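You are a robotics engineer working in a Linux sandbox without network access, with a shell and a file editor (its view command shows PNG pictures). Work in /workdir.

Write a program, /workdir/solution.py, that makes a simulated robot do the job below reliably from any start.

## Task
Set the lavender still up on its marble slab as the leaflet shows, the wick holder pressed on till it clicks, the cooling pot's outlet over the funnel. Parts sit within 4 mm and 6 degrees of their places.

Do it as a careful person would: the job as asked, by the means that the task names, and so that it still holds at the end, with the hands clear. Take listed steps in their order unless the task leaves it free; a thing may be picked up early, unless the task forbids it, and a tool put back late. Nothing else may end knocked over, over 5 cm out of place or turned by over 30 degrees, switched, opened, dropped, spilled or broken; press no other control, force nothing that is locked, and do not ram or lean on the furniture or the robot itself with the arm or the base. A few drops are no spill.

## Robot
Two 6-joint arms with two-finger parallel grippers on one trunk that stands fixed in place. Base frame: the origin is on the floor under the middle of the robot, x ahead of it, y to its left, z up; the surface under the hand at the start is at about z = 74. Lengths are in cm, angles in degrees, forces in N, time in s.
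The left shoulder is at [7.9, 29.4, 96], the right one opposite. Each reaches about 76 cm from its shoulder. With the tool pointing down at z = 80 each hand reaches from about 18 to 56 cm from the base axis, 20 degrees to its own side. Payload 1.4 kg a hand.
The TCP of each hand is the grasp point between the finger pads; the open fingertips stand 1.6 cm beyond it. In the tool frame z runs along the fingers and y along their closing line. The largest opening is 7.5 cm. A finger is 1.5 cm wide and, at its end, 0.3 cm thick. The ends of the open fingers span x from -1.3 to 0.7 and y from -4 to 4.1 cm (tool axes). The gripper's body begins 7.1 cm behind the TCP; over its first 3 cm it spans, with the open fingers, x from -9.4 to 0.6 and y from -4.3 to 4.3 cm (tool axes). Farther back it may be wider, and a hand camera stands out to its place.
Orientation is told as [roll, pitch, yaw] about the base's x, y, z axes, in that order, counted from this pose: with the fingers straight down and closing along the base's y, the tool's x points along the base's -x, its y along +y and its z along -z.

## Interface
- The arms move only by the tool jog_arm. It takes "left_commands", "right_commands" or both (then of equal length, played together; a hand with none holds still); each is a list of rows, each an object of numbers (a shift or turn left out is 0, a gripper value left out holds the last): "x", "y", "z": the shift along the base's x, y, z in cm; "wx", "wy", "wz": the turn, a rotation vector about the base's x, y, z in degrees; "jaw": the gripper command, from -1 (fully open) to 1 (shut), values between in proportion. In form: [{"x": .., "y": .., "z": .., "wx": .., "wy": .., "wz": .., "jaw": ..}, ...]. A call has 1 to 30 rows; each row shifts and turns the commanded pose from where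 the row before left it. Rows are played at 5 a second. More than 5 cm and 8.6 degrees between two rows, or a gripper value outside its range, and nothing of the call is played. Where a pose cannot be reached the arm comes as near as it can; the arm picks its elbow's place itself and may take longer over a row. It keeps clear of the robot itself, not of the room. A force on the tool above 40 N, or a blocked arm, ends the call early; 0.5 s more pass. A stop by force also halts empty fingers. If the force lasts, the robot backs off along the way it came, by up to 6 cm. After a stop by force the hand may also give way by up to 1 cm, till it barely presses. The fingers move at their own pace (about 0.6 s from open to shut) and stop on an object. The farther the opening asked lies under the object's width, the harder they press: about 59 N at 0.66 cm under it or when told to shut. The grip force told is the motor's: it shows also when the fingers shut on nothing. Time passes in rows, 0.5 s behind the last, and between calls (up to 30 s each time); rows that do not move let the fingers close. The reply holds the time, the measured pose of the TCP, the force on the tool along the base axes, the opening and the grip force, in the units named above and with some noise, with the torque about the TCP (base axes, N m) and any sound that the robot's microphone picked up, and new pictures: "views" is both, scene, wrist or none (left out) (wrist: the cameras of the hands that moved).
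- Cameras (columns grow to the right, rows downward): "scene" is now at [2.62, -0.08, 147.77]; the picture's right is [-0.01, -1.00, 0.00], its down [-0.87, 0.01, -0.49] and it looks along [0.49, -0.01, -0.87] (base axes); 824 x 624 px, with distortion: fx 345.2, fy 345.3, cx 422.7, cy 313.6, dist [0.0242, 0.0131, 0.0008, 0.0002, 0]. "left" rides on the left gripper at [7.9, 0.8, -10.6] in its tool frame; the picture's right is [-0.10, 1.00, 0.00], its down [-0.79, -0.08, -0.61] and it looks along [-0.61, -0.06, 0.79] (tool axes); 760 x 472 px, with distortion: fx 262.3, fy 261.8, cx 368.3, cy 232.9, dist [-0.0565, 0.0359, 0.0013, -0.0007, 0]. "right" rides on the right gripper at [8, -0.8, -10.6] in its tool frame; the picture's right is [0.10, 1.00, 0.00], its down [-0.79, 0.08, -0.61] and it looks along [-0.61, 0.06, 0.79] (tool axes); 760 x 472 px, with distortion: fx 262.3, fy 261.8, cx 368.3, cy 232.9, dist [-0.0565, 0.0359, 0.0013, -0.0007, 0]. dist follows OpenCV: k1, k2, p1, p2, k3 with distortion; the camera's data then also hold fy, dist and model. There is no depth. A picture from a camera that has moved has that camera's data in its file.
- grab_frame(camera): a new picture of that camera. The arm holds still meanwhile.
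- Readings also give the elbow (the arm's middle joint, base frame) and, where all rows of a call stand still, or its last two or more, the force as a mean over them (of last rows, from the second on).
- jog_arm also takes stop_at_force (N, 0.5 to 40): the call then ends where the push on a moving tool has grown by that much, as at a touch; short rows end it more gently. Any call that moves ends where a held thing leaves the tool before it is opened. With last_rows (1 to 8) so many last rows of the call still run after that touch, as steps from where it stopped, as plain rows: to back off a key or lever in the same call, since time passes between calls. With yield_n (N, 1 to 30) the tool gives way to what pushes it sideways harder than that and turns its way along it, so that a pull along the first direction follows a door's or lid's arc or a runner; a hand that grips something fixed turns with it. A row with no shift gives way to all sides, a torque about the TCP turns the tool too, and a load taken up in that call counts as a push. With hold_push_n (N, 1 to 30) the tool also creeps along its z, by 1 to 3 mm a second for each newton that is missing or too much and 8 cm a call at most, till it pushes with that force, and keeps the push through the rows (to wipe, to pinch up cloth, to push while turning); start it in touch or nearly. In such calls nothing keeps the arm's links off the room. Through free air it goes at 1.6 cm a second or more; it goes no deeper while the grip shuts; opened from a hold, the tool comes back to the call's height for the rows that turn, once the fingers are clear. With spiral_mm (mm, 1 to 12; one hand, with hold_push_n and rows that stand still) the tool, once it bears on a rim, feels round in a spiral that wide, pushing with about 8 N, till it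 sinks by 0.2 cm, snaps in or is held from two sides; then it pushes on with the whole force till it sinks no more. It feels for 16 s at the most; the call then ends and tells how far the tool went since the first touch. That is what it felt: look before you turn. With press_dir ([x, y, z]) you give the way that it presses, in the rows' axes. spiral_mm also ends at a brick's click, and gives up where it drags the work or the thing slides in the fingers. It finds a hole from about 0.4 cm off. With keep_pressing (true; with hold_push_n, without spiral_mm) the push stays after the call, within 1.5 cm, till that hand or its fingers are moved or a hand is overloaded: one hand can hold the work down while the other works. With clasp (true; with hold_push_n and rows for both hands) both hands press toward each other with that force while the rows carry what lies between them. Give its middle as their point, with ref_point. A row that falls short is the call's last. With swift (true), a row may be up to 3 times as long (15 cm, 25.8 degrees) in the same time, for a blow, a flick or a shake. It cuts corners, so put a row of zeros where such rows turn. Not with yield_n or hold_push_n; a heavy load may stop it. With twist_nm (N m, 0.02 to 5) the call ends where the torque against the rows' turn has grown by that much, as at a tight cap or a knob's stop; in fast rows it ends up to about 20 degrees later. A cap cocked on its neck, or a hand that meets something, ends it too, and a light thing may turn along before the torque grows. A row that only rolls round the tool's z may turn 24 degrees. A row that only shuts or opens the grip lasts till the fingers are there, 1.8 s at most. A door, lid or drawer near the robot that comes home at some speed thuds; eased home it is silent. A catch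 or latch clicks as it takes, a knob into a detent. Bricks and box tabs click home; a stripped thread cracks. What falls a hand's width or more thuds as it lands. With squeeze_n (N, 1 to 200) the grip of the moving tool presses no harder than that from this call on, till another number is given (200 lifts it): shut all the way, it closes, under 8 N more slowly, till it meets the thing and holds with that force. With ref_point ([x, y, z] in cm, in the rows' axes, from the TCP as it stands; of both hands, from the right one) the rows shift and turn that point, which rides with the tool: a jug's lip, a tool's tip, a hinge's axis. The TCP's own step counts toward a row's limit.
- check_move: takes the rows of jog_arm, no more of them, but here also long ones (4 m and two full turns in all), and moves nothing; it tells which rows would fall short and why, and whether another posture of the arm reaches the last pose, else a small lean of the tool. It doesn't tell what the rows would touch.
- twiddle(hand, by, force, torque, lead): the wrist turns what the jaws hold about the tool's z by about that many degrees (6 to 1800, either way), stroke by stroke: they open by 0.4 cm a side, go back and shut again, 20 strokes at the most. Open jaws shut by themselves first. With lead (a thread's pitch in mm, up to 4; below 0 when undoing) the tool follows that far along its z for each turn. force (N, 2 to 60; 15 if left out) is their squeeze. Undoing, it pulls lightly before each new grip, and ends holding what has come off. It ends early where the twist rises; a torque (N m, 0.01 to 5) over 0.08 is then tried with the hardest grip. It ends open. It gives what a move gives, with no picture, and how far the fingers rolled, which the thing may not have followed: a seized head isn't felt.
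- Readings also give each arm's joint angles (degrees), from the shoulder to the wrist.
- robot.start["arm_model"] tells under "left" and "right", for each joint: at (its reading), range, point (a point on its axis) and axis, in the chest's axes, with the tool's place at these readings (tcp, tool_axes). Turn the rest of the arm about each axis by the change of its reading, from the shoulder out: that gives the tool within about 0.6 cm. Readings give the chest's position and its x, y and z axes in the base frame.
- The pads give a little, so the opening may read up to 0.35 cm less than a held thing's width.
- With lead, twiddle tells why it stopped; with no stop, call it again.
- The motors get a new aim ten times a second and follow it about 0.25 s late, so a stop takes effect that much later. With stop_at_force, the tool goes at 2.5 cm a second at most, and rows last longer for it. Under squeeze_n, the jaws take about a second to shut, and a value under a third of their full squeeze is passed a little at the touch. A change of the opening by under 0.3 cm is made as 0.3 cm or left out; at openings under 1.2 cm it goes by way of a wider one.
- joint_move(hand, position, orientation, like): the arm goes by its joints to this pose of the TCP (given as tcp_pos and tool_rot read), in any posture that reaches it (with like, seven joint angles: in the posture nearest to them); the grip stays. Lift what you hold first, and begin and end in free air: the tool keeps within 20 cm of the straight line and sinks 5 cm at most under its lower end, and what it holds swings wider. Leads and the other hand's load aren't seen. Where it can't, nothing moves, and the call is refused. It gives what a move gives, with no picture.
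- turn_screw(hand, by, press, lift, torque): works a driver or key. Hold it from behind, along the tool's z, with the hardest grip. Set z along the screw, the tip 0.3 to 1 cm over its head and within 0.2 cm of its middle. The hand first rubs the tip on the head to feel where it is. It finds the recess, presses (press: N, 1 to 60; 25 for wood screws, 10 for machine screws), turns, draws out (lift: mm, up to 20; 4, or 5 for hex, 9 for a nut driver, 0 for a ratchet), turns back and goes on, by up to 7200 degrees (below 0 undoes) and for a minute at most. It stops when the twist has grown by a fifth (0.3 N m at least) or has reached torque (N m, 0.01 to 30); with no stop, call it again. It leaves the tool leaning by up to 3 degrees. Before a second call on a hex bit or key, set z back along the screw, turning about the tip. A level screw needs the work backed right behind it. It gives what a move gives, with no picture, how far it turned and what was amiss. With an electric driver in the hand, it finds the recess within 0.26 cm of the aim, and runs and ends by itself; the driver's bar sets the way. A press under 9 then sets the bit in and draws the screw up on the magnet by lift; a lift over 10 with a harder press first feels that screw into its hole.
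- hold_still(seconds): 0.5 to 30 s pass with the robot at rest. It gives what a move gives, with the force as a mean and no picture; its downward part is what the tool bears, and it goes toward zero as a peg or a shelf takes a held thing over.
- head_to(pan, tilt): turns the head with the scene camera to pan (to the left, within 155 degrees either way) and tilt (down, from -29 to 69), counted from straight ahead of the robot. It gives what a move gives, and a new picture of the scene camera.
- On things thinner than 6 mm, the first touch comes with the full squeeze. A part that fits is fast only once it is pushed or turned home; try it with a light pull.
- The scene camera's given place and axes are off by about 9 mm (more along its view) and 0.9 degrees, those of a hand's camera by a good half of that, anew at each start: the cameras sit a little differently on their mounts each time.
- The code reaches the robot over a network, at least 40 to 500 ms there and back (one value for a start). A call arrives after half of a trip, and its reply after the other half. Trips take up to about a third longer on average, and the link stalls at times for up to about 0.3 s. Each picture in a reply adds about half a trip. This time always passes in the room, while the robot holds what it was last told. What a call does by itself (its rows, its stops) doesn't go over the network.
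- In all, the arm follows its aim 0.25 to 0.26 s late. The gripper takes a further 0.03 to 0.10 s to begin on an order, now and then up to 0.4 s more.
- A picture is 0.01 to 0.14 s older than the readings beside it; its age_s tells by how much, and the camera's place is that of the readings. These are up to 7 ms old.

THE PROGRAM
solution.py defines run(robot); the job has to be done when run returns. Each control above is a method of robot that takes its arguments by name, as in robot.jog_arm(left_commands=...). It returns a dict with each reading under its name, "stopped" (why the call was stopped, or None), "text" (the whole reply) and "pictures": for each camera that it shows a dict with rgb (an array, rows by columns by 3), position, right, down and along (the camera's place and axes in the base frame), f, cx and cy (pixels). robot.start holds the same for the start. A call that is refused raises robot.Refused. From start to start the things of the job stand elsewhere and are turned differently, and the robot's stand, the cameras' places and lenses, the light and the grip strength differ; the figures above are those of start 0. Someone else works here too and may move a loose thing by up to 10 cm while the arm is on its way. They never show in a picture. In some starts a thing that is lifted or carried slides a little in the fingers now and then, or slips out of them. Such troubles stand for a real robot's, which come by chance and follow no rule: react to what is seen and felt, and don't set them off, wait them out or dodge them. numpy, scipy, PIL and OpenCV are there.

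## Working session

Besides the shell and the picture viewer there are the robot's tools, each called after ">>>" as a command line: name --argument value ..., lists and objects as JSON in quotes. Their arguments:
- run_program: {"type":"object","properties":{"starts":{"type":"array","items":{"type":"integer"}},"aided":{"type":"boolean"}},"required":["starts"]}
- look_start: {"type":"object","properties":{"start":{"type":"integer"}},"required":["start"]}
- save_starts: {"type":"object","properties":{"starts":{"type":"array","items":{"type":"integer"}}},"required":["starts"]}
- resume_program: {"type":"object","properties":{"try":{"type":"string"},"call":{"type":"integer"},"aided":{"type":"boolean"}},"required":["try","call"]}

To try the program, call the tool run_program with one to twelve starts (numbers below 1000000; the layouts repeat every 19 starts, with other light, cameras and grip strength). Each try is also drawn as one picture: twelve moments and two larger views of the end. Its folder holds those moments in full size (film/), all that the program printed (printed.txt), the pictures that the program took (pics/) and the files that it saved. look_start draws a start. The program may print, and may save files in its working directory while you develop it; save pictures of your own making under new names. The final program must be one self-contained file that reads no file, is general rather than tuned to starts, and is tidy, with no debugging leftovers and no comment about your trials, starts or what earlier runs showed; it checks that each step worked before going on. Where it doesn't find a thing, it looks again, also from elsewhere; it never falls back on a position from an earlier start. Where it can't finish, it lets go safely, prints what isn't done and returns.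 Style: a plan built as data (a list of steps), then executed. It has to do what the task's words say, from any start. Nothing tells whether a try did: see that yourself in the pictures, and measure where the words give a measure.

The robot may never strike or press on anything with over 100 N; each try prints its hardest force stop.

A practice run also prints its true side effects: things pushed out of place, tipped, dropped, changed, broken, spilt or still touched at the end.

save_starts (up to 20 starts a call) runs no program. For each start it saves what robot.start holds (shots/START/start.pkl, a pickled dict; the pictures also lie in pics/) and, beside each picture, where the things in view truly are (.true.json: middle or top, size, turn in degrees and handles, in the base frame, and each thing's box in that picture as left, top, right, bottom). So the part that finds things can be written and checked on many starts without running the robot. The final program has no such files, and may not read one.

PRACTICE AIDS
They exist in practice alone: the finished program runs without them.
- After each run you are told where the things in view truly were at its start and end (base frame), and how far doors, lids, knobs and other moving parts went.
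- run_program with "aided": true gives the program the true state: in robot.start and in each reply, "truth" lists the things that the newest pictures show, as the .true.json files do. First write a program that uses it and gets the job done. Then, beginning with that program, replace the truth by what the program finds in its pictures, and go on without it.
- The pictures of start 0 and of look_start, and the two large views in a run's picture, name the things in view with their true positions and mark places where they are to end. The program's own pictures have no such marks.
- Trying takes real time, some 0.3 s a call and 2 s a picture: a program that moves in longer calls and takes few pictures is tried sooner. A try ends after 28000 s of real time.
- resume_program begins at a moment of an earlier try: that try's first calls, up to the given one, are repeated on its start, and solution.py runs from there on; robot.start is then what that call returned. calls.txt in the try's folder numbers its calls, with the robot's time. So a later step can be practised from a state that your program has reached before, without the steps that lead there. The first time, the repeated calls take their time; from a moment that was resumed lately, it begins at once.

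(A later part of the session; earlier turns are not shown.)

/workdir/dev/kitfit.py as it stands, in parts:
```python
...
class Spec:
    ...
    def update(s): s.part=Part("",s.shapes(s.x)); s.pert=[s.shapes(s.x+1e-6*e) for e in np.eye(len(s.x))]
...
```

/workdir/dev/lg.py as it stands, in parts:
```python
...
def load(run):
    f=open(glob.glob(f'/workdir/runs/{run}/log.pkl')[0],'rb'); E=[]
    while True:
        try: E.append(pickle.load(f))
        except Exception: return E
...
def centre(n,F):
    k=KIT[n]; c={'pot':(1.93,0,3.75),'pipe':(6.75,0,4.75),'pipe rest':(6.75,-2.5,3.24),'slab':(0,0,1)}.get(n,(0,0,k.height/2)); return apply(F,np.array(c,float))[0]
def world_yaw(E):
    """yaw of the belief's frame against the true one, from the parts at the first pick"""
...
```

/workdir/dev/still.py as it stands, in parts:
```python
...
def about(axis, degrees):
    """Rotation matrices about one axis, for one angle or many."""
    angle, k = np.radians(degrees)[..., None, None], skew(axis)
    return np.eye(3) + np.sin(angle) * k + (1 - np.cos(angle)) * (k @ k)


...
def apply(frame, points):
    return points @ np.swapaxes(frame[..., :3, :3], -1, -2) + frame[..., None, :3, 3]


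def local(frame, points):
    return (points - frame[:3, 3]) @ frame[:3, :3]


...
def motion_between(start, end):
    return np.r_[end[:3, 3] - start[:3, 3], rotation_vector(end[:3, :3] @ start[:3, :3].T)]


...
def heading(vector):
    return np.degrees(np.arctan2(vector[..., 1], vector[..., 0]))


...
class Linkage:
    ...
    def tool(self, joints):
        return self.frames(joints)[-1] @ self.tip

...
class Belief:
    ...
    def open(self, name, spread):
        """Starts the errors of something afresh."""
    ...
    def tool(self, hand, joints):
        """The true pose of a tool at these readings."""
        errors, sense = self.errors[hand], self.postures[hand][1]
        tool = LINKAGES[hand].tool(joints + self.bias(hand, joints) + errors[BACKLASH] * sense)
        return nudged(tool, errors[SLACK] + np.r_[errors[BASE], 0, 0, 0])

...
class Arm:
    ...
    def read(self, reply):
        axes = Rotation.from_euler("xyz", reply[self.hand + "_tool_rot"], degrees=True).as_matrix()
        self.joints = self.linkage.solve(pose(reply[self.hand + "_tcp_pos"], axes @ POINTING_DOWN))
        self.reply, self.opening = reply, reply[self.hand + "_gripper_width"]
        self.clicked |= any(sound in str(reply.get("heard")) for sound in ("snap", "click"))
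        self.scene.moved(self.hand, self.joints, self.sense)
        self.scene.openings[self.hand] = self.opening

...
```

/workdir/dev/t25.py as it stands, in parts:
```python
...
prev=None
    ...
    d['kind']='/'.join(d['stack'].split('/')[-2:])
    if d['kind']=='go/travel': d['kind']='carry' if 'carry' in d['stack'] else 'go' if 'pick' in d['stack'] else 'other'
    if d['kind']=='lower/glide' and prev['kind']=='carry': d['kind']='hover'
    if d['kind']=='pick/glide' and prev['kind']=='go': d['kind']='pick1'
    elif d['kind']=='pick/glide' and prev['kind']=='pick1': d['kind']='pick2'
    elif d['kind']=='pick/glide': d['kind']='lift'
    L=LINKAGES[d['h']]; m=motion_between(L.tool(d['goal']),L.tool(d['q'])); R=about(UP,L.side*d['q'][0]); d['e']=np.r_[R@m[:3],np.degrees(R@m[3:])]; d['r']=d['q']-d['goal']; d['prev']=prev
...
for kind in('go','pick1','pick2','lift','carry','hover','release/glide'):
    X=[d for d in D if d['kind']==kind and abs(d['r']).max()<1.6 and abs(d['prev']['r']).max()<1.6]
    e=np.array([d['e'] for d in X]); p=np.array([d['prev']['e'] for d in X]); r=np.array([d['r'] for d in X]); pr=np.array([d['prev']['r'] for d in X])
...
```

```bash
cd /workdir/dev; export OMP_NUM_THREADS=1 OPENBLAS_NUM_THREADS=1; python - <<'E'
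import re
s=open('t25.py').read()
s=s.replace("    if d['kind']=='pick/glide' and prev['kind']=='go': d['kind']='pick1'\n    elif d['kind']=='pick/glide' and prev['kind']=='pick1': d['kind']='pick2'\n    elif d['kind']=='pick/glide': d['kind']='lift'",
"    if d['kind']=='pick/glide': d['kind']={'go':'pick1','pick1':'pick2'}.get(prev['kind'],'lift')")
s=s.replace("'go' if 'pick' in d['stack'] else","'go' if 'pick/go' in d['stack'] else").replace("and abs(d['prev']['r']).max()<1.6]","and d['prev'] and abs(d['prev']['r']).max()<1.6]\n    if not X: continue")
open('t25.py','w').write(s)
E
python t25.py 2>&1 | grep -v Warn; python - <<'E'
import pickle
from collections import Counter
D=pickle.load(open('/workdir/dev/fol.pkl','rb')); print(Counter(d['stack'] for d in D).most_common(12))
E
```

```text
lift           293 mean [ 0.01 -0.    0.02 -0.    0.01 -0.  ] sd [0.1  0.08 0.12 0.1  0.24 0.12] corr with prev [ 0.26  0.04  0.05 -0.17  0.03 -0.06] joint corr prev [ 0.09 -0.05  0.15  0.04 -0.15 -0.24]
    joint corr 12,23,13 [-0.57 -0.69  0.41] sd [0.1  0.17 0.27 0.26 0.11 0.12]
carry          336 mean [ 0.01  0.    0.   -0.    0.   -0.  ] sd [0.14 0.13 0.14 0.18 0.31 0.2 ] corr with prev [ 0.08  0.02  0.01  0.08  0.1  -0.11] joint corr prev [ 0.14  0.02  0.04 -0.07  0.02  0.07]
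    joint corr 12,23,13 [-0.64 -0.56  0.29] sd [0.17 0.24 0.37 0.33 0.19 0.23]
hover          101 mean [ 0.04 -0.01  0.02 -0.02 -0.05  0.  ] sd [0.13 0.09 0.17 0.13 0.31 0.16] corr with prev [ 0.51  0.12  0.34 -0.08  0.38 -0.2 ] joint corr prev [ 0.23  0.09  0.33  0.29 -0.12 -0.09]
    joint corr 12,23,13 [-0.52 -0.56  0.28] sd [0.1  0.19 0.34 0.3  0.13 0.15]
release/glide  95 mean [-0.02  0.01 -0.04  0.    0.03 -0.02] sd [0.11 0.07 0.17 0.08 0.27 0.07] corr with prev [ 0.01 -0.01 -0.22 -0.08  0.12 -0.07] joint corr prev [ 0.04 -0.03 -0.11  0.13  0.01  0.15]
    joint corr 12,23,13 [-0.59 -0.69  0.45] sd [0.08 0.21 0.33 0.27 0.09 0.07]
[('carry_out/place/lower/glide', 205), ('carry_out/place/lower/trim/trim', 167), ('carry_out/pick/glide', 149), ('carry_out/attempt/place/lower/glide', 146), ('carry_out/attempt/pick/glide', 144), ('carry_out/attempt/place/lower/trim/trim', 134), ('carry_out/recover/set_down/place/lower/glide', 74), ('get_to_know/tour/go/travel', 64), ('carry_out/attempt/pick/go/travel', 61), ('carry_out/attempt/find/tour/go/travel', 61), ('carry_out/pick/go/travel', 56), ('carry_out/recover/set_down/place/lower/trim/trim', 50)]
```

```bash
cd /workdir/dev; export OMP_NUM_THREADS=1 OPENBLAS_NUM_THREADS=1; cat > t26.py <<'E'
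from lg import *
np.set_printoptions(precision=2,suppress=True,linewidth=220)
D=pickle.load(open('fol.pkl','rb'))
prev=None; seg=0; rows=0
for d in D:
    k=d['kind']='/'.join(d['stack'].split('/')[-2:])
    if k=='go/travel':
        d['kind']='carry' if '/carry/' in d['stack'] else 'go'
        if d['kind']=='go': seg+=1; rows=0
    if k=='lower/glide' and prev['kind']=='carry': d['kind']='hover'
    if k=='pick/glide': d['kind']={'go':'pick1','pick1':'pick2'}.get(prev['kind'],'lift')
    rows+=d['rows']; d['cum']=rows
    L=LINKAGES[d['h']]; m=motion_between(L.tool(d['goal']),L.tool(d['q'])); R=about(UP,L.side*d['q'][0]); d['e']=np.r_[R@m[:3],np.degrees(R@m[3:])]; d['w']=np.r_[m[:3],np.degrees(m[3:])]; d['r']=d['q']-d['goal']; d['seg']=seg
    prev=d
K=('go','pick1','pick2','lift','carry','hover','release/glide')
S={}
for d in D:
    if d['kind'] in K and abs(d['r']).max()<1.6: S.setdefault(d['seg'],{}).setdefault(d['kind'],d)
for a in K:
    X=[s[a] for s in S.values() if a in s]; e=np.array([d['e'] for d in X]); print(f'{a:14}',len(X),'mean',e.mean(0),'sd',e.std(0),'rows',np.mean([d['rows'] for d in X]).round())
for i,a in enumerate(K):
    for b in K[i+1:i+4]:
        X=[(s[a],s[b]) for s in S.values() if a in s and b in s]
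        e=np.array([x['w'] for x,y in X]); f=np.array([y['w'] for x,y in X]); print(f'{a:8}{b:14}',len(X),'dt %.1f'%np.mean([y['time']-x['time'] for x,y in X]),np.array([np.corrcoef(e[:,k],f[:,k])[0,1] for k in range(6)]))
E
python t26.py 2>&1 | grep -v Warn
```

```text
go             333 mean [-0.    0.01  0.    0.01  0.01  0.  ] sd [0.14 0.13 0.13 0.2  0.3  0.2 ] rows 14.0
pick1          101 mean [ 0.04 -0.01  0.05  0.   -0.04  0.  ] sd [0.1  0.08 0.12 0.11 0.21 0.14] rows 7.0
pick2          96 mean [ 0.01  0.    0.02 -0.01  0.01 -0.01] sd [0.09 0.08 0.1  0.11 0.24 0.13] rows 4.0
lift           96 mean [-0.01 -0.01 -0.01  0.01  0.06 -0.  ] sd [0.11 0.06 0.14 0.07 0.26 0.07] rows 7.0
carry          96 mean [ 0.03 -0.02 -0.   -0.03  0.01 -0.  ] sd [0.13 0.12 0.17 0.14 0.32 0.21] rows 18.0
hover          96 mean [ 0.04 -0.01  0.02 -0.02 -0.06 -0.  ] sd [0.13 0.1  0.17 0.13 0.31 0.16] rows 5.0
release/glide  95 mean [-0.02  0.01 -0.04  0.    0.03 -0.02] sd [0.11 0.07 0.17 0.08 0.27 0.07] rows 7.0
go      pick1          101 dt 2.9 [ 0.31  0.06  0.05 -0.08 -0.01 -0.07]
go      pick2          96 dt 5.0 [0.29 0.25 0.05 0.08 0.04 0.14]
go      lift           96 dt 9.5 [-0.21 -0.02  0.14 -0.2  -0.05  0.21]
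pick1   pick2          96 dt 2.2 [ 0.47  0.21  0.51 -0.08  0.32 -0.13]
pick1   lift           96 dt 6.7 [-0.29 -0.08 -0.33 -0.1  -0.37 -0.19]
pick1   carry          96 dt 12.2 [ 0.04 -0.05  0.14 -0.02  0.09 -0.04]
pick2   lift           96 dt 4.5 [-0.2  -0.01 -0.44 -0.39 -0.35  0.04]
pick2   carry          96 dt 10.0 [ 0.28 -0.06  0.33  0.23  0.19 -0.19]
pick2   hover          96 dt 13.4 [0.34 0.22 0.26 0.03 0.19 0.07]
lift    carry          96 dt 5.5 [ 0.11 -0.08  0.05 -0.16  0.17  0.08]
lift    hover          96 dt 8.9 [ 0.   -0.14 -0.14  0.1  -0.08 -0.03]
lift    release/glide  95 dt 27.6 [-0.02  0.26  0.   -0.13 -0.02  0.13]
carry   hover          96 dt 3.4 [ 0.43  0.27  0.34  0.15  0.31 -0.19]
carry   release/glide  95 dt 22.2 [ 0.13 -0.15  0.08  0.08 -0.    0.19]
hover   release/glide  95 dt 18.7 [ 0.15 -0.1   0.05 -0.    0.09  0.08]
```

```bash
cd /workdir/dev; export OMP_NUM_THREADS=1 OPENBLAS_NUM_THREADS=1; cat > t27.py <<'E'
from lg import *
np.set_printoptions(precision=2,suppress=True,linewidth=220)
D=pickle.load(open('fol.pkl','rb'))
prev=None; G={}
for d in D:
    k=d['kind']='/'.join(d['stack'].split('/')[-2:])
    if k=='lower/glide' and prev['kind']=='go/travel': d['kind']='hover'
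    d['freetrim']=k in('pick/trim',) or (k=='trim/trim' and (prev['kind']=='hover' or prev.get('freetrim')))
    L=LINKAGES[d['h']]; w=d['goal']-d['q0']; g=d['q0']+w-STICTION*np.sign(w)*(abs(w)>.04)
    m=motion_between(L.tool(g),L.tool(d['q'])); R=about(UP,L.side*d['q'][0]); d['e']=np.r_[R@m[:3],np.degrees(R@m[3:])]; d['r']=d['q']-g; d['w']=w
    if d['freetrim']: G.setdefault(''.join(str(j) for j in (1,2,3) if abs(w[j])>.04),[]).append(d)
    prev=d
for k,X in sorted(G.items()):
    e=np.array([d['e'] for d in X]); r=np.array([d['r']*np.where(abs(d['w'])>.04,np.sign(d['w']),1) for d in X]); print(f'{k:4}',len(X),'rms',np.sqrt((e**2).mean(0)),'joint mean',r.mean(0),'sd',r.std(0))
X=[d for v in G.values() for d in v]
for j in range(6):
    r=np.array([d['r'][j] for d in X if abs(d['w'][j])<.04]); m=np.array([d['r'][j]*np.sign(d['w'][j]) for d in X if abs(d['w'][j])>.04]); print(j,'still',len(r),'%.2f'%r.std(),'moving',len(m),'%.2f ± %.2f'%(m.mean(),m.std()))
E
python t27.py 2>&1 | grep -v Warn
```

```text
     91 rms [0.03 0.05 0.05 0.14 0.09 0.16] joint mean [-0.01 -0.02  0.01 -0.    0.01  0.04] sd [0.05 0.06 0.11 0.1  0.14 0.19]
1    101 rms [0.07 0.05 0.22 0.11 0.29 0.13] joint mean [-0.01  0.16  0.01 -0.    0.    0.05] sd [0.06 0.22 0.12 0.12 0.1  0.13]
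123  56 rms [0.17 0.05 0.35 0.11 0.54 0.13] joint mean [0.   0.15 0.12 0.09 0.03 0.05] sd [0.06 0.21 0.43 0.29 0.11 0.12]
3    14 rms [0.15 0.06 0.07 0.1  0.37 0.14] joint mean [ 0.   -0.04 -0.01 -0.18  0.03  0.09] sd [0.05 0.06 0.1  0.35 0.08 0.13]
0 still 260 0.06 moving 2 -0.00 ± 0.02
1 still 105 0.06 moving 157 0.15 ± 0.22
2 still 206 0.11 moving 56 0.12 ± 0.43
3 still 192 0.11 moving 70 0.03 ± 0.32
4 still 210 0.08 moving 52 0.05 ± 0.21
5 still 48 0.07 moving 214 0.06 ± 0.17
```

```bash
cd /workdir/dev; export OMP_NUM_THREADS=1 OPENBLAS_NUM_THREADS=1; ls ../runs/014_start0 ../runs/012_start0 | head -30; cat > t28.py <<'E'
from lg import *
np.set_printoptions(precision=2,suppress=True,linewidth=220)
for run in ['013_start0','013_start1','013_start3','013_start5','019_start2','019_start3','019_start5','019_start10']:
    E=load(run); print('==',run); prev=None; line=''
    for e in E:
        if e[0]=='plan':
            t=e[3]; print(line); line=f'{e[2][:6]:6} {str(t.step.onto)[:5]:5} {t.hand[0]} p{np.degrees(np.arccos(-t.tool[2,2])):3.0f}'
        if e[0]=='follow':
            d=e[3]; k='/'.join(d['stack'].split('/')[-2:]); L=LINKAGES[d['h']]
            if k=='lower/glide' and prev not in('go/travel','place/glide'):
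                m=motion_between(L.tool(d['goal']),L.tool(d['q'])); R=about(UP,L.side*d['q'][0]); x=R@m[:3]; line+=' (%d %d %d)'%tuple(np.round(x*10))
            if k=='place/glide': line+=' RETRY'
            prev=k
        if len(line)>200: print(line); line='   '
    print(line)
E
python t28.py 2>&1 | grep -v Warn | cut -c1-150
```

```text
../runs/012_start0:
calls.txt
film
film.png
log.pkl
pics
printed.txt
solution.py

../runs/014_start0:
calls.txt
film
film.png
pics
printed.txt
solution.py
== 013_start0

burner slab  l p 15 (0 0 0)
wick h burne l p 15 (0 0 6)
trivet slab  l p 15 (0 1 1)
boiler trive l p 15 (3 -1 7) (2 1 10) RETRY (-1 0 3) (-1 0 2)
column boile l p 25 (0 0 0)
sieve  colum l p 25 (0 1 0) (0 -1 0) (0 -1 -1)
dome   colum l p 35 (1 0 2) (1 -1 2)
flask  slab  r p  0
flask  slab  r p 15 (0 0 2)
funnel flask r p  0 (0 1 0)
pedest slab  r p 25 (1 -1 1) (1 0 2)
pot    pedes r p 15 (0 0 1)
coil   pot   r p 25 (1 -2 0) (0 0 2) (0 -1 0) (1 0 2)
pipe   dome  r p 42 (-1 1 2) (-1 0 3)
thermo pipe  r p 42 (-1 0 3)
== 013_start1

burner slab  l p 25 (1 0 2)
wick h burne l p 25 (0 -1 8)
trivet slab  l p 25 (-1 -1 1)
boiler trive l p 35 (0 -1 1)
column boile l p 35 (1 0 3)
sieve  colum l p 35 (0 -1 1) (0 0 0) (0 0 -1)
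dome   colum l p 42 (0 1 1)
flask  slab  r p 15 (-1 0 2)
funnel flask r p 15 (3 0 7) (1 -2 4)
pedest slab  r p 25 (1 0 1)
pot    pedes r p 15 (1 0 1)
coil   pot   r p 25 (1 1 0) (1 0 1) (0 0 -2) (0 0 1)
pipe   dome  r p 54 (0 1 2) (0 1 4)
thermo pipe  r p 47 (1 0 2) (0 0 2)
== 013_start3

burner slab  l p 25 (0 -2 2) (0 1 3)
wick h burne l p 15 (1 0 6)
trivet slab  l p 15 (1 0 0) (1 0 2)
boiler trive l p 15 (-1 0 -1)
column boile l p 25 (1 0 1)
sieve  colum l p 25 (0 0 0) (0 -2 -1) (0 1 1)
dome   colum l p 35 (0 0 0)
flask  slab  r p 42 (1 -1 3) (1 -1 5) RETRY (1 -2 3)
funnel flask r p 42
funnel       r p 30
funnel       r p 30
funnel       r p 30
funnel flask r p 42
funnel       r p 30
funnel       r p 30
== 013_start5

burner slab  r p 15 (1 -1 3) (-1 0 6) RETRY (-1 -1 3) (-1 1 6) RETRY (-1 -1 4) (-2 -2 6) RETRY (1 0 3) (1 2 6) RETRY (1 -2 4) (1 -1 6) RETRY (0 1 3) (
wick h burne r p 25 (0 1 5)
trivet slab  r p 15 (0 1 0)
boiler trive r p 35 (0 0 1)
column boile l p 56 (1 -1 6) (0 -1 1)
sieve  colum r p 25 (0 0 -1) (1 1 0) (0 0 0)
dome   colum l p 61 (2 -1 8) (4 -2 8) RETRY (1 0 6) (1 -1 5)
flask  slab  r p 42 (4 1 6) (6 1 8) RETRY (1 0 5) (2 -1 7) RETRY (-1 -1 5) (0 -3 6) RETRY (1 0 1) (4 1 6) RETRY (2 0 3) (1 0 2)
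funnel flask r p 25 (10 1 14) (8 0 16) RETRY (13 0 18) (13 0 21) RETRY (12 0 18) (12 -1 21) RETRY (14 2 18) (14 1 21) RETRY (12 0 18) (12 1 20) RETRY 
funnel flask r p 25 (11 1 15) (11 1 18) RETRY (11 0 15) (11 1 18) RETRY (13 2 14) (3 -2 5)
funnel flask l p 50 (9 0 13) (9 1 15) RETRY (8 1 13) (8 0 14) RETRY (2 0 4) (3 0 6)
funnel flask r p 25 (-2 -1 7) (-2 0 10) RETRY (1 1 8) (4 0 13) RETRY (5 -1 8) (5 0 11) RETRY (6 -2 5) (2 1 10) RETRY (4 0 10) (8 -1 13) RETRY (11 -2 1
    RETRY (1 -2 4) (3 0 6) RETRY (1 0 4) (4 0 7) RETRY (1 1 4) (2 0 6) RETRY (3 -1 4) (4 0 6) RETRY (1 0 3) (4 0 5) RETRY (4 0 4) (2 0 5) RETRY (2 -1 
    RETRY (2 0 3) (3 0 5) RETRY (2 0 4) (4 -2 6) RETRY (2 1 4) (4 -1 6) RETRY (2 -2 4) (3 1 6) RETRY (4 -1 4) (4 -1 6) RETRY (2 0 4) (2 0 6) RETRY (3 
    (4 -1 6) RETRY (4 0 5) (3 2 6) RETRY (3 1 4) (3 1 6) RETRY (3 0 4) (3 0 6) RETRY (3 -1 3) (2 0 6) RETRY (3 -2 3) (3 -1 4)
== 019_start2

burner slab  l p 35 (1 0 1)
wick h burne l p 15 (0 -1 6)
trivet slab  l p 15 (1 -1 1) (1 0 2)
boiler trive l p 25 (0 1 1) (-1 0 2)
column boile l p 25 (-1 0 1) (0 -1 3)
sieve  colum l p 35 (1 1 1) (0 1 1) (1 0 1)
dome   colum l p 42 (1 -1 2)
flask  slab  r p 25 (1 -1 3)
funnel flask r p 52
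funnel flask r p 52 (6 0 9) (8 1 11) RETRY (13 3 18) (13 2 19) RETRY (1 2 3) (1 1 2)
funnel       r p 15
funnel flask r p 30
funnel       r p 15
funnel       r p 15
funnel flask l p 60
== 019_start3

burner slab  l p 35 (0 1 1)
wick h burne l p 15 (0 0 6)
trivet slab  l p 15 (0 1 2)
boiler trive l p 25 (0 2 2) (-1 0 1)
column boile l p 25 (0 0 1) (1 0 3)
sieve  colum l p 25 (1 1 0) (0 0 0) (0 0 2) (1 0 3)
dome   colum l p 35 (0 -1 2) (0 0 3)
flask  slab  r p 47 (1 -1 1) (2 0 1)
funnel flask r p 47 (2 2 1)
pedest slab  r p 35 (1 0 1) (1 -1 2)
pot    pedes r p 42 (0 0 0) (0 0 2)
coil   pot   r p 47 (0 1 2) (0 0 1) (1 0 1) (1 1 2)
pipe   dome  r p 54 (1 -1 3) (1 1 3)
thermo pipe  r p 42 (0 -1 1)
== 019_start5

burner slab  r p 15 (1 0 0)
wick h burne r p 35 (0 1 6)
trivet slab  r p 15 (0 1 1)
boiler trive r p 42 (0 0 1)
column       l p 25 (0 0 0) (1 -1 3)
column boile r p 47 (0 0 1)
sieve  colum r p 35 (2 0 2) (2 1 3) (2 0 3) (1 0 3)
dome         l p 47 (3 0 3) (3 0 4)
dome   colum r p 35 (0 -1 3) (0 0 3)
flask  slab  r p 42 (1 -1 2) (1 0 4)
funnel flask r p 25 (10 0 11) (9 -1 15) RETRY (7 1 9) (11 0 13) RETRY (4 -1 5) (4 -1 4)
== 019_start10

burner slab  l p 25 (-1 -1 -1)
wick h burne l p 42 (5 -1 9) RETRY (-1 0 6)
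trivet slab  l p 25 (0 -1 1)
boiler trive l p 35 (0 0 1)
column boile l p 42 (1 0 -1)
sieve  colum r p 42 (0 0 2) (-1 0 1) (0 1 1)
dome   colum l p 42 (0 0 0) (0 0 3)
flask  slab  r p 15 (0 1 1)
funnel flask r p 15 (0 0 0)
pedest slab  r p 15 (0 0 1)
pot          r p 25 (-1 0 1)
pot    pedes r p  0 (-1 0 1)
coil   pot   r p 35 (0 0 1) (0 0 2) (0 0 1) (0 0 0)
pipe   dome  r p 47 (1 -1 8) (3 -2 9) RETRY (1 1 0)
pipe   dome  r p 47
pipe   dome  r p 47
pipe   dome  r p 47
pipe   dome  r p 47
pipe   dome  r p 47
pipe   dome  r p 47
pipe   dome  r p 47
```

```bash
cd /workdir/dev; export OMP_NUM_THREADS=1 OPENBLAS_NUM_THREADS=1; cat > t29.py <<'E'
from lg import *
np.set_printoptions(precision=2,suppress=True,linewidth=220)
for run in sys.argv[1:]:
    E=load(run); W=world_yaw(E); T={}; print('==',run,'W %.1f'%heading(W[:,0])); k=0
    for e in E:
        if e[0]=='see':
            T.update(e[9]); F=e[8]
            if e[2]=='pipe' and 'place' in e[10] and k<5:
                k+=1; tc=lambda n:np.array(T[n]['centre'])
                sp=W@(centre('coil',F['coil'])-centre('dome',F['dome'])); ft=apply(F['pipe'],KIT['pipe'].feet)
                print(e[1],'coil-dome true',tc('coil')-tc('dome'),'est',sp,'| pipe-dome true',tc('pipe')-tc('dome'),'est',W@(centre('pipe',F['pipe'])-centre('dome',F['dome'])),'turn',T['pipe'].get('turn'),'%.1f'%heading(W@F['pipe'][:3,0]),'feet off est',W@(ft[0]-apply(F['dome'],6.6*UP)[0]),W@(ft[1]-apply(F['coil'],10.5*UP)[0]),'coil' in e[7] and np.round(e[7]['coil'],2), 'tilts',T['coil'].get('tilt'),T['dome'].get('tilt'))
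E
python t29.py 019_start10 019_start3 013_start0 013_start1
```

```text
== 019_start10 W -0.5
253 coil-dome true [  0.8 -13.2  -6.7] est [  0.83 -13.25  -6.63] | pipe-dome true [ 0.3 -6.3  5.2] est [ 0.38 -6.31  5.24] turn None -86.3 feet off est [-0.08  0.43  1.94] [-0.04  0.22  1.83] False tilts 0 0
254 coil-dome true [  0.8 -13.2  -6.7] est [  0.83 -13.25  -6.64] | pipe-dome true [ 0.3 -6.4  3.8] est [ 0.37 -6.38  3.84] turn None -86.2 feet off est [-0.09  0.36  0.49] [-0.06  0.11  0.47] False tilts 0 0
256 coil-dome true [  0.8 -13.2  -6.7] est [  0.83 -13.24  -6.64] | pipe-dome true [ 0.3 -6.8  3.1] est [ 0.67 -6.75  3.04] turn None -86.1 feet off est [ 0.2  -0.01 -0.39] [ 0.4  -0.31 -0.24] False tilts 0 0
259 coil-dome true [  0.8 -13.2  -6.7] est [  0.83 -13.24  -6.64] | pipe-dome true [-0.9 -6.5  4.5] est [ 0.47 -6.53  4.36] turn None -86.4 feet off est [0.03 0.22 1.08] [0.09 0.   0.94] False tilts 0 0
264 coil-dome true [  0.9 -13.2  -6.7] est [  0.83 -13.24  -6.64] | pipe-dome true [-0.8 -6.6  2.2] est [ 0.57 -6.6   2.02] turn None -86.4 feet off est [ 0.13  0.15 -1.28] [ 0.18 -0.08 -1.39] False tilts 0 0
== 019_start3 W 0.1
228 coil-dome true [13.5  1.4 -6.7] est [13.55  1.55 -6.76] | pipe-dome true [6.9 0.6 5.6] est [6.97 0.67 5.63] turn None 6.2 feet off est [ 0.25 -0.07  2.23] [ 0.17 -0.14  2.44] [0.48 0.74 0.6 ] tilts 0 0
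229 coil-dome true [13.5  1.4 -6.7] est [13.54  1.55 -6.76] | pipe-dome true [6.8 0.9 4.2] est [6.84 0.94 4.24] turn None 6.4 feet off est [0.12 0.19 0.83] [0.06 0.16 1.07] [0.47 0.11 0.65] tilts 0 0
232 coil-dome true [13.5  1.5 -6.7] est [13.53  1.55 -6.76] | pipe-dome true [6.7 0.9 2.4] est [6.74 0.94 2.4 ] turn None 6.7 feet off est [ 0.02  0.15 -0.97] [-0.08  0.17 -0.82] [0.28 0.03 0.53] tilts 0 0
236 coil-dome true [13.5  1.5 -6.7] est [13.54  1.55 -6.76] | pipe-dome true [6.7 0.8 2.1] est [6.76 0.9  2.17] turn None 6.6 feet off est [ 0.04  0.12 -1.19] [-0.06  0.12 -1.06] False tilts 0 0
== 013_start0 W 0.1
233 coil-dome true [  0.2 -13.5  -6.7] est [  0.1  -13.6   -6.69] | pipe-dome true [ 0.2 -6.3  5.4] est [ 0.12 -6.49  5.54] turn None -89.5 feet off est [0.04 0.26 2.24] [0.09 0.37 2.17] False tilts 0 0
234 coil-dome true [  0.2 -13.5  -6.7] est [  0.11 -13.59  -6.69] | pipe-dome true [ 0.  -6.5  3.5] est [-0.18 -6.66  3.69] turn None -90.1 feet off est [-0.19  0.08  0.2 ] [-0.42  0.06  0.52] False tilts 0 0
236 coil-dome true [  0.2 -13.6  -6.7] est [  0.11 -13.59  -6.69] | pipe-dome true [ 0.1 -6.7  2.3] est [-0.04 -6.8   2.37] turn None -89.6 feet off est [-0.11 -0.06 -1.01] [-0.14 -0.   -0.91] False tilts 0 0
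240 coil-dome true [  0.2 -13.6  -6.7] est [  0.12 -13.59  -6.7 ] | pipe-dome true [ 0.1 -6.7  2.1] est [ 0.12 -6.74  2.2 ] turn None -89.4 feet off est [ 0.02  0.   -1.17] [ 0.03  0.07 -1.09] False tilts 0 0
== 013_start1 W 1.5
207 coil-dome true [-12.6  -3.7  -6.7] est [-12.67  -3.75  -6.65] | pipe-dome true [-6.5 -1.4  5.1] est [-6.49 -1.4   5.28] turn None -163.4 feet off est [-0.02  0.54  1.94] [-0.33  0.42  1.93] False tilts 0 0
208 coil-dome true [-12.6  -3.7  -6.7] est [-12.67  -3.74  -6.65] | pipe-dome true [-6.6 -1.6  3.7] est [-6.55 -1.51  3.81] turn None -163.3 feet off est [-0.08  0.44  0.44] [-0.39  0.26  0.48] False tilts 0 0
210 coil-dome true [-12.6  -3.9  -6.7] est [-12.67  -3.74  -6.65] | pipe-dome true [-6.3 -2.   2.2] est [-6.37 -1.87  2.33] turn None -163.5 feet off est [ 0.1   0.06 -1.06] [-0.24 -0.06 -0.99] False tilts 0 0
214 coil-dome true [-12.7  -3.9  -6.7] est [-12.67  -3.75  -6.65] | pipe-dome true [-6.4 -2.   2.1] est [-6.28 -1.94  2.21] turn None -162.9 feet off est [ 0.16  0.06 -1.22] [-0.17 -0.17 -1.05] False tilts 0 0
```

```bash
cd /workdir/dev; export OMP_NUM_THREADS=1 OPENBLAS_NUM_THREADS=1; cat > t30.py <<'E'
from lg import *
np.set_printoptions(precision=1,suppress=True,linewidth=220)
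ROOT=dict.fromkeys(['burner','wick holder','trivet','boiler','column','sieve','dome'],-9.3)|dict.fromkeys(['pedestal','pot','coil'],4.21)|dict.fromkeys(['flask','funnel'],11.44)
for run in sys.argv[1:]:
    E=load(run); W=world_yaw(E); T={}; F=None
    for e in E:
        if e[0]=='see':
            if e[2]=='pipe' and 'place' in e[10]: break
            T.update(e[9]); F=e[8]
    R=W@F['slab'][:3,:3]; o=e=''
    for n,x in ROOT.items():
        if n not in T or n not in F: continue
        c=np.array(T[n]['centre'])-T['slab']['centre']-W@(centre(n,F[n])-F[n][:3,3])*(n=='pot'); d=R.T@c-(x,0,0); b=local(F['slab'],F[n][:3,3])-(x,0,0)
        o+=f' {n[:4]} {d[0]*10:3.0f},{d[1]*10:2.0f}'; e+=f' {n[:4]} {b[0]*10:3.0f},{b[1]*10:2.0f}'
    print(run,'yaw %.0f'%heading(R[:,0])); print(' true',o); print(' est ',e)
E
python t30.py 019_start10 019_start3 013_start0 013_start1 019_start5 019_start2
```

```text
019_start10 yaw -87
 true  burn   1, 1 wick   1, 1 triv   1, 0 boil   2, 0 colu   3, 0 siev   2,-1 dome   3, 0 pede   0, 0 pot   1, 2 coil   0, 0 flas  -0,-1 funn  -0,-1
 est   burn   1, 0 wick   1, 1 triv   1,-0 boil   1,-1 colu   2,-0 siev   1,-0 dome   2,-0 pede   0, 0 pot   1,-0 coil   0, 0 flas  -0,-0 funn   0, 0
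019_start3 yaw 6
 true  burn   1, 0 wick   0, 0 triv   0, 0 boil   0, 1 colu   1,-1 siev   2,-1 dome   1,-0 pede   1,-0 pot   2, 2 coil   2,-0 flas  -1,-1 funn   0, 0
 est   burn   1,-0 wick   0,-0 triv   0,-0 boil   1,-0 colu   2,-1 siev   3,-2 dome   2,-1 pede   1, 0 pot   2, 0 coil   3, 0 flas   1,-1 funn   1, 1
013_start0 yaw -89
 true  burn  -0,-0 wick  -0,-0 triv  -1,-0 boil  -1,-0 colu  -1,-0 siev  -1,-0 dome  -1, 0 pede  -0, 1 pot  -0, 1 coil  -1, 1 flas  -0,-0 funn  -1,-0
 est   burn   1, 1 wick   0, 1 triv  -1, 0 boil  -1, 0 colu  -2, 1 siev  -1, 1 dome  -1, 2 pede  -1, 1 pot  -0, 1 coil  -1, 2 flas  -0, 0 funn  -0, 0
013_start1 yaw -162
 true  burn   0, 1 wick   0, 1 triv   1, 0 boil   1,-0 colu   2, 1 siev   2, 2 dome   3, 2 pede  -1, 1 pot  -1,-0 coil  -1,-1 flas   0, 0 funn   0, 0
 est   burn  -1, 1 wick  -1, 1 triv   1,-1 boil   1,-0 colu   1, 1 siev   0, 2 dome   1, 1 pede  -1,-1 pot  -1,-1 coil  -1,-1 flas  -0,-0 funn   0,-0
019_start5 yaw 69
 true  burn   0,-1 wick   0,-1 triv  -1, 1 boil  -0, 1 colu  -2, 2 siev  -2, 2 dome  -1, 1 pede -408,52 pot -368,-49 coil -239,-371 flas  30,-14 funn -11,23
 est   burn  -0,-1 wick  -0,-1 triv  -1, 0 boil  -1, 1 colu  -1, 1 siev  -2,-0 dome  -2, 0 pede -409,52 pot -368,-49 coil -241,-371 flas   1,-1 funn   3,-2
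019_start2 yaw -90
 true  burn   1, 0 wick   1, 0 triv   1, 0 boil   2, 0 colu   2,-1 siev   2, 0 dome   3, 0 pede 482,-33 pot 306,-65 coil 439,80 flas -11,15 funn  27,-27
 est   burn   1, 1 wick   1, 1 triv   1, 1 boil   1,-0 colu   2,-0 siev   2, 2 dome   2, 0 pede 484,-35 pot 307,-67 coil 442,79 flas  -0, 1 funn -400,297
```

```bash
cd /workdir/dev; export OMP_NUM_THREADS=1 OPENBLAS_NUM_THREADS=1; cat >> t27.py <<'E'
print()
for a,b in zip(D,D[1:]): b['pw']=a['w']
for j in (1,2,3,4,5):
    o=f'{j}'
    for name,cond in (('same',lambda d:d['pw'][j]*np.sign(d['w'][j])>.04),('rested',lambda d:abs(d['pw'][j])<=.04),('reverse',lambda d:d['pw'][j]*np.sign(d['w'][j])<-.04)):
        for s in (1,-1):
            m=np.array([d['r'][j]*s for d in X if d['w'][j]*s>.04 and cond(d)])
            if len(m)>3: o+=f' | {name}{s:+d} n{len(m)} {np.median(m):.2f}±{m.std():.2f}'
    print(o)
E
python t27.py 2>&1 | grep -v Warn | tail -6; sed -n 1,200p fake.py
```

```text
1 | same+1 n55 0.15±0.16 | same-1 n15 0.13±0.17 | rested+1 n8 0.27±0.19 | reverse+1 n33 0.19±0.26 | reverse-1 n43 0.19±0.25
2 | same+1 n30 -0.00±0.27 | same-1 n4 0.03±0.11 | reverse+1 n4 0.14±0.48 | reverse-1 n14 0.28±0.56
3 | same-1 n37 0.05±0.33 | rested-1 n4 0.16±0.08 | reverse+1 n22 0.13±0.29
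4 | same+1 n8 0.02±0.29 | same-1 n5 0.10±0.23 | rested-1 n10 0.09±0.24 | reverse+1 n15 -0.02±0.14 | reverse-1 n12 0.17±0.12
5 | same+1 n44 0.07±0.17 | same-1 n45 0.07±0.20 | rested+1 n22 0.04±0.10 | rested-1 n18 0.04±0.15 | reverse+1 n42 0.06±0.14 | reverse-1 n43 0.10±0.18
"""offline stand-in: friction model, mocked vision"""
from feas import *
import feas, time, traceback
PIC={k:{a:b for a,b in p.items()} for k,p in pickle.load(open('../shots/0/start.pkl','rb'))['pictures'].items()}
class Fake:
    class Refused(Exception): pass
    def __init__(s,seed):
        s.rng=r=np.random.default_rng(seed); s.W=frames(L[seed%19]); st=pickle.load(open(f'../shots/{seed%19}/start.pkl','rb'))
        s.q={h:np.delete(st[h+'_joint angles'],2) for h in SIDES}; s.cmd={h:LINKAGES[h].tool(s.q[h]) for h in SIDES}; s.off={h:np.clip(r.normal(0,1.8,6),-4,4) for h in SIDES}
        s.mount={h:nudged(MOUNTS[h],r.normal(0,[.3]*3+[.003]*3)) for h in SIDES}; s.w={h:7.5 for h in SIDES}; s.held={h:None for h in SIDES}; s.t=0; s.pics=0; s.calls=0; s.low=(9,''); s.notes=[]; s.drops=list(r.choice([p.part for p in PLAN],int(os.environ.get('DROPS',0)),replace=False))
        s.head=View(PIC['scene']).eye; s.true_head=nudged(s.head,r.normal(0,[.5]*3+[.008]*3)); s.start=s.reply(SIDES)
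    def tool(s,h): return LINKAGES[h].tool(s.q[h]+s.off[h])
    def reply(s,cams=()):
        s.calls+=1; s.t+=.7; R={'stopped':None,'text':'','time':s.t,'pictures':{}}
        for h in SIDES:
            T=LINKAGES[h].tool(s.q[h]); R[h+'_tcp_pos']=T[:3,3].round(2); R[h+'_tool_rot']=Rotation.from_matrix(T[:3,:3]@POINTING_DOWN).as_euler('xyz',degrees=True).round(1); R[h+'_gripper_width']=s.w[h]
            if s.held[h]: s.W[s.held[h][0]]=s.tool(h)@s.held[h][1]
        for c in cams: s.pics+=1; R['pictures'][c]=dict(PIC[c],true=(s.true_head if c=='scene' else s.tool(c)@s.mount[c],dict(s.W),None if c=='scene' else s.tool(c)))
        return R
    def head_to(s,pan,tilt): return s.reply(['scene'])
    def hold_still(s,seconds): return s.reply()
    def joint_move(s,hand,position,orientation,like):
        s.cmd[hand]=pose(position,Rotation.from_euler('xyz',orientation,degrees=True).as_matrix()@POINTING_DOWN); return s.reply()
    def jog_arm(s,left_commands=None,right_commands=None,views=None,hold_push_n=None,**k):
        h='left' if left_commands else 'right'; rows=left_commands or right_commands; assert 1<=len(rows)<=30; lk=LINKAGES[h]; M=lk.weight_moments(s.q[h]); jit=s.rng.normal(0,JITTER); path=[]
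        for r in rows:
            m=np.array([r.get(a,0) for a in ROW_KEYS]); assert norm(m[:3])<=5 and norm(m[3:])<=8.6; s.cmd[h]=nudged(s.cmd[h],m*np.repeat([1,np.pi/180],3)); c=lk.solve(s.cmd[h]); M=lk.weight_moments(c); c=c-SAG_PER_MOMENT*M; band=FRICTION_LAG+LAG_PER_MOMENT*abs(M)+jit; s.t+=.2
            if s.held[h] and np.isfinite(c).all(): c=c-KIT[s.held[h][0]].weight*np.degrees(lk.jacobian(c,apply(s.tool(h)@s.held[h][1],KIT[s.held[h][0]].middle)[0])[2])/100/STIFFNESS
            assert np.isfinite(c).all()
            s.q[h]=np.clip(s.q[h],c-band,c+band); path.append(s.q[h]+s.off[h])
            if 'jaw' in r: s.jaw(h,(1-r['jaw'])*3.75)
            if s.held[h] and s.held[h][0] in s.drops and (s.tool(h)@s.held[h][1])[2,3]>s.W[s.held[h][0]][2,3]+3:
                n=s.held[h][0]; s.drops.remove(n); s.held[h]=None; s.w[h]=0; s.cmd={a:LINKAGES[a].tool(s.q[a]) for a in SIDES}
                if KIT[n].topples:
                    for _ in range(50):
                        F=standing(np.r_[s.W[n][:2,3]+s.rng.normal(0,1.5,2),74],s.rng.uniform(0,360))@KIT[n].resting(KIT[n].topples)
                        if all(KIT[m].distance(local(G,apply(F,KIT[n].skin))).min()>0 for m,G in s.W.items() if m!=n): s.W[n]=F; break
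                R=s.reply(); R['stopped']='left the tool'; return R
        hd=s.held[h]; sc=S.Scene(); room=Room(sc,h,[(KIT[n],F) for n,F in s.W.items() if not(hd and n==hd[0])],s.w[h],other_posture=s.q[OTHER[h]]); g=room.gaps(np.array(path))[1]
        if g.min()<s.low[0]: s.low=(round(g.min(),2),np.unravel_index(g.argmin(),g.shape)[1].item(),s.now)
        if hold_push_n and hd: s.q[h]=lk.solve(raised(s.tool(h),s.W['burner'][2,3]+2.4-(s.tool(h)@hd[1])[2,3]))-s.off[h]; R=s.reply([h] if views else ()); R['text']='sound: a click'; return R
        return s.reply([h] if views else ())
    def jaw(s,h,w):
        T=s.tool(h); s.t+=.5
        if w<.1 and not s.held[h]:
            for n,F in s.W.items():
                for g in KIT[n].grips:
                    p=local(F,apply(T,PAD+[0,-g.beside,0]))[0]
                    if norm(p[:2])<.6 and abs(p[2]-g.tips-1.1)<.9:
                        rel=np.linalg.inv(T)@F; rel[1,3]-=local(T,apply(F,np.array([0,0,p[2]])))[0,1]+g.beside; s.held[h]=(n,rel); s.w[h]=g.width-.1; return
        if s.held[h]:
            if w<s.w[h]: return
            n=s.held[h][0]; F=T@s.held[h][1]; s.held[h]=None; z=74; e=None
            for st in PLAN+[PIPE_AT_REST]:
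                a=apply(s.W[st.onto],np.array(st.seat))[0]
                if st.part==n and norm(a-F[:3,3])<1.5: z=a[2]; e=F[:3,3]-a
            if e is None or norm(e[:2])>.2 or abs(e[2])>.3: s.notes.append(f'{n}:{e if e is None else e.round(2)}')
            s.W[n]=standing((*F[:2,3],z),heading(F[:3,0]))
        s.w[h]=w
    now=''
class MockView(View):
    def __init__(s,p):
        s.true=p.get('true'); s.rgb=p['rgb']; s.dist=np.array(p['dist'],float); s.focal=np.array([p['f'],p['fy']]); s.centre=np.array([p['cx'],p['cy']])
        s.eye=pose(p['position'],Rotation.from_matrix(np.array([p['right'],p['down'],p['along']]).T).as_matrix()); s.tones=np.ones((472,760,1),np.float32); s.free=np.pad(np.ones(np.subtract(s.rgb.shape[:2],6),np.uint8),3)
def mock_fit(view,part,expected,spread,others=()):
    eye,W,tool=view.true; F=tool if part is Fingers else W[next(n for n in KIT if KIT[n] is part)]; F=view.eye@np.linalg.inv(eye)@F
    if part is not Fingers and not part.period: F=F@standing((0,0,0),heading(local(F,expected[:3,1][None]+F[:3,3])[0])-90)
    o=Outline(view,part,expected,others)
    if not o.enough: return None
    J=o.drawn(expected)[2]; info=(J.T*o.weights*.5)@J; K=np.linalg.inv(spread+np.diag(np.repeat([.02,.002],3)**2)); z=motion_between(expected,F)
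    d=np.linalg.solve(info+K,info@z+J.T@(np.sqrt(o.weights*.5)*np.random.normal(0,.7,len(J)))); su=d@K@d
    return Fit(nudged(expected,d),info,K@d,.55 if su<40 else .1,su,o)
def mock_survey(view,names,known,fallen=()):
    eye,W,_=view.true; out={}
    for n in names:
        F=W[n]; m=apply(F,KIT[n].mark); p=view.pixels(apply(view.eye@np.linalg.inv(eye),m)); out[n]=pose(view.meeting(p,m[0,2])[0]-m[0])@F
    return out
def mock_push(a,posture,force,point): a.bear(-force,point); a.clicked|=force>10
S.Arm.push=mock_push
S.View=MockView; S.fit=mock_fit; S.survey=mock_survey; S.turned_right=lambda v,n,f:(f,.3); S.Scene.presence=lambda s,n,f:f.quality
def one(seed):
    R=Fake(seed); t0=time.time(); out=[]; nt=S.next_transfer
    def spy(scene,step,*a,**k):
        R.now=step.part; t=nt(scene,step,*a,**k); out.append(f'{step.part[:2]}{"" if t.step==step else "*"}{t.hand[0]}{np.degrees(np.arccos(-t.tool[2,2])):.0f}'+(f'({t.cost:.0f})' if t.cost>3.5 else '')); return t
    S.next_transfer=spy; S.print=lambda *a:out.append('['+' '.join(map(str,a))+']')
    try: S.run(R)
    except Exception: out.append(traceback.format_exc())
    S.next_transfer=nt
    return f'{seed} '+' '.join(out)+f' | sim {R.t:.0f} calls {R.calls} pics {R.pics} cpu {time.time()-t0:.0f} low {R.low} {R.notes}'
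if __name__=='__main__':
    with Pool(2) as p:
        for r in p.imap(one,[int(a) for a in sys.argv[1:]]): print(r,flush=True)
```

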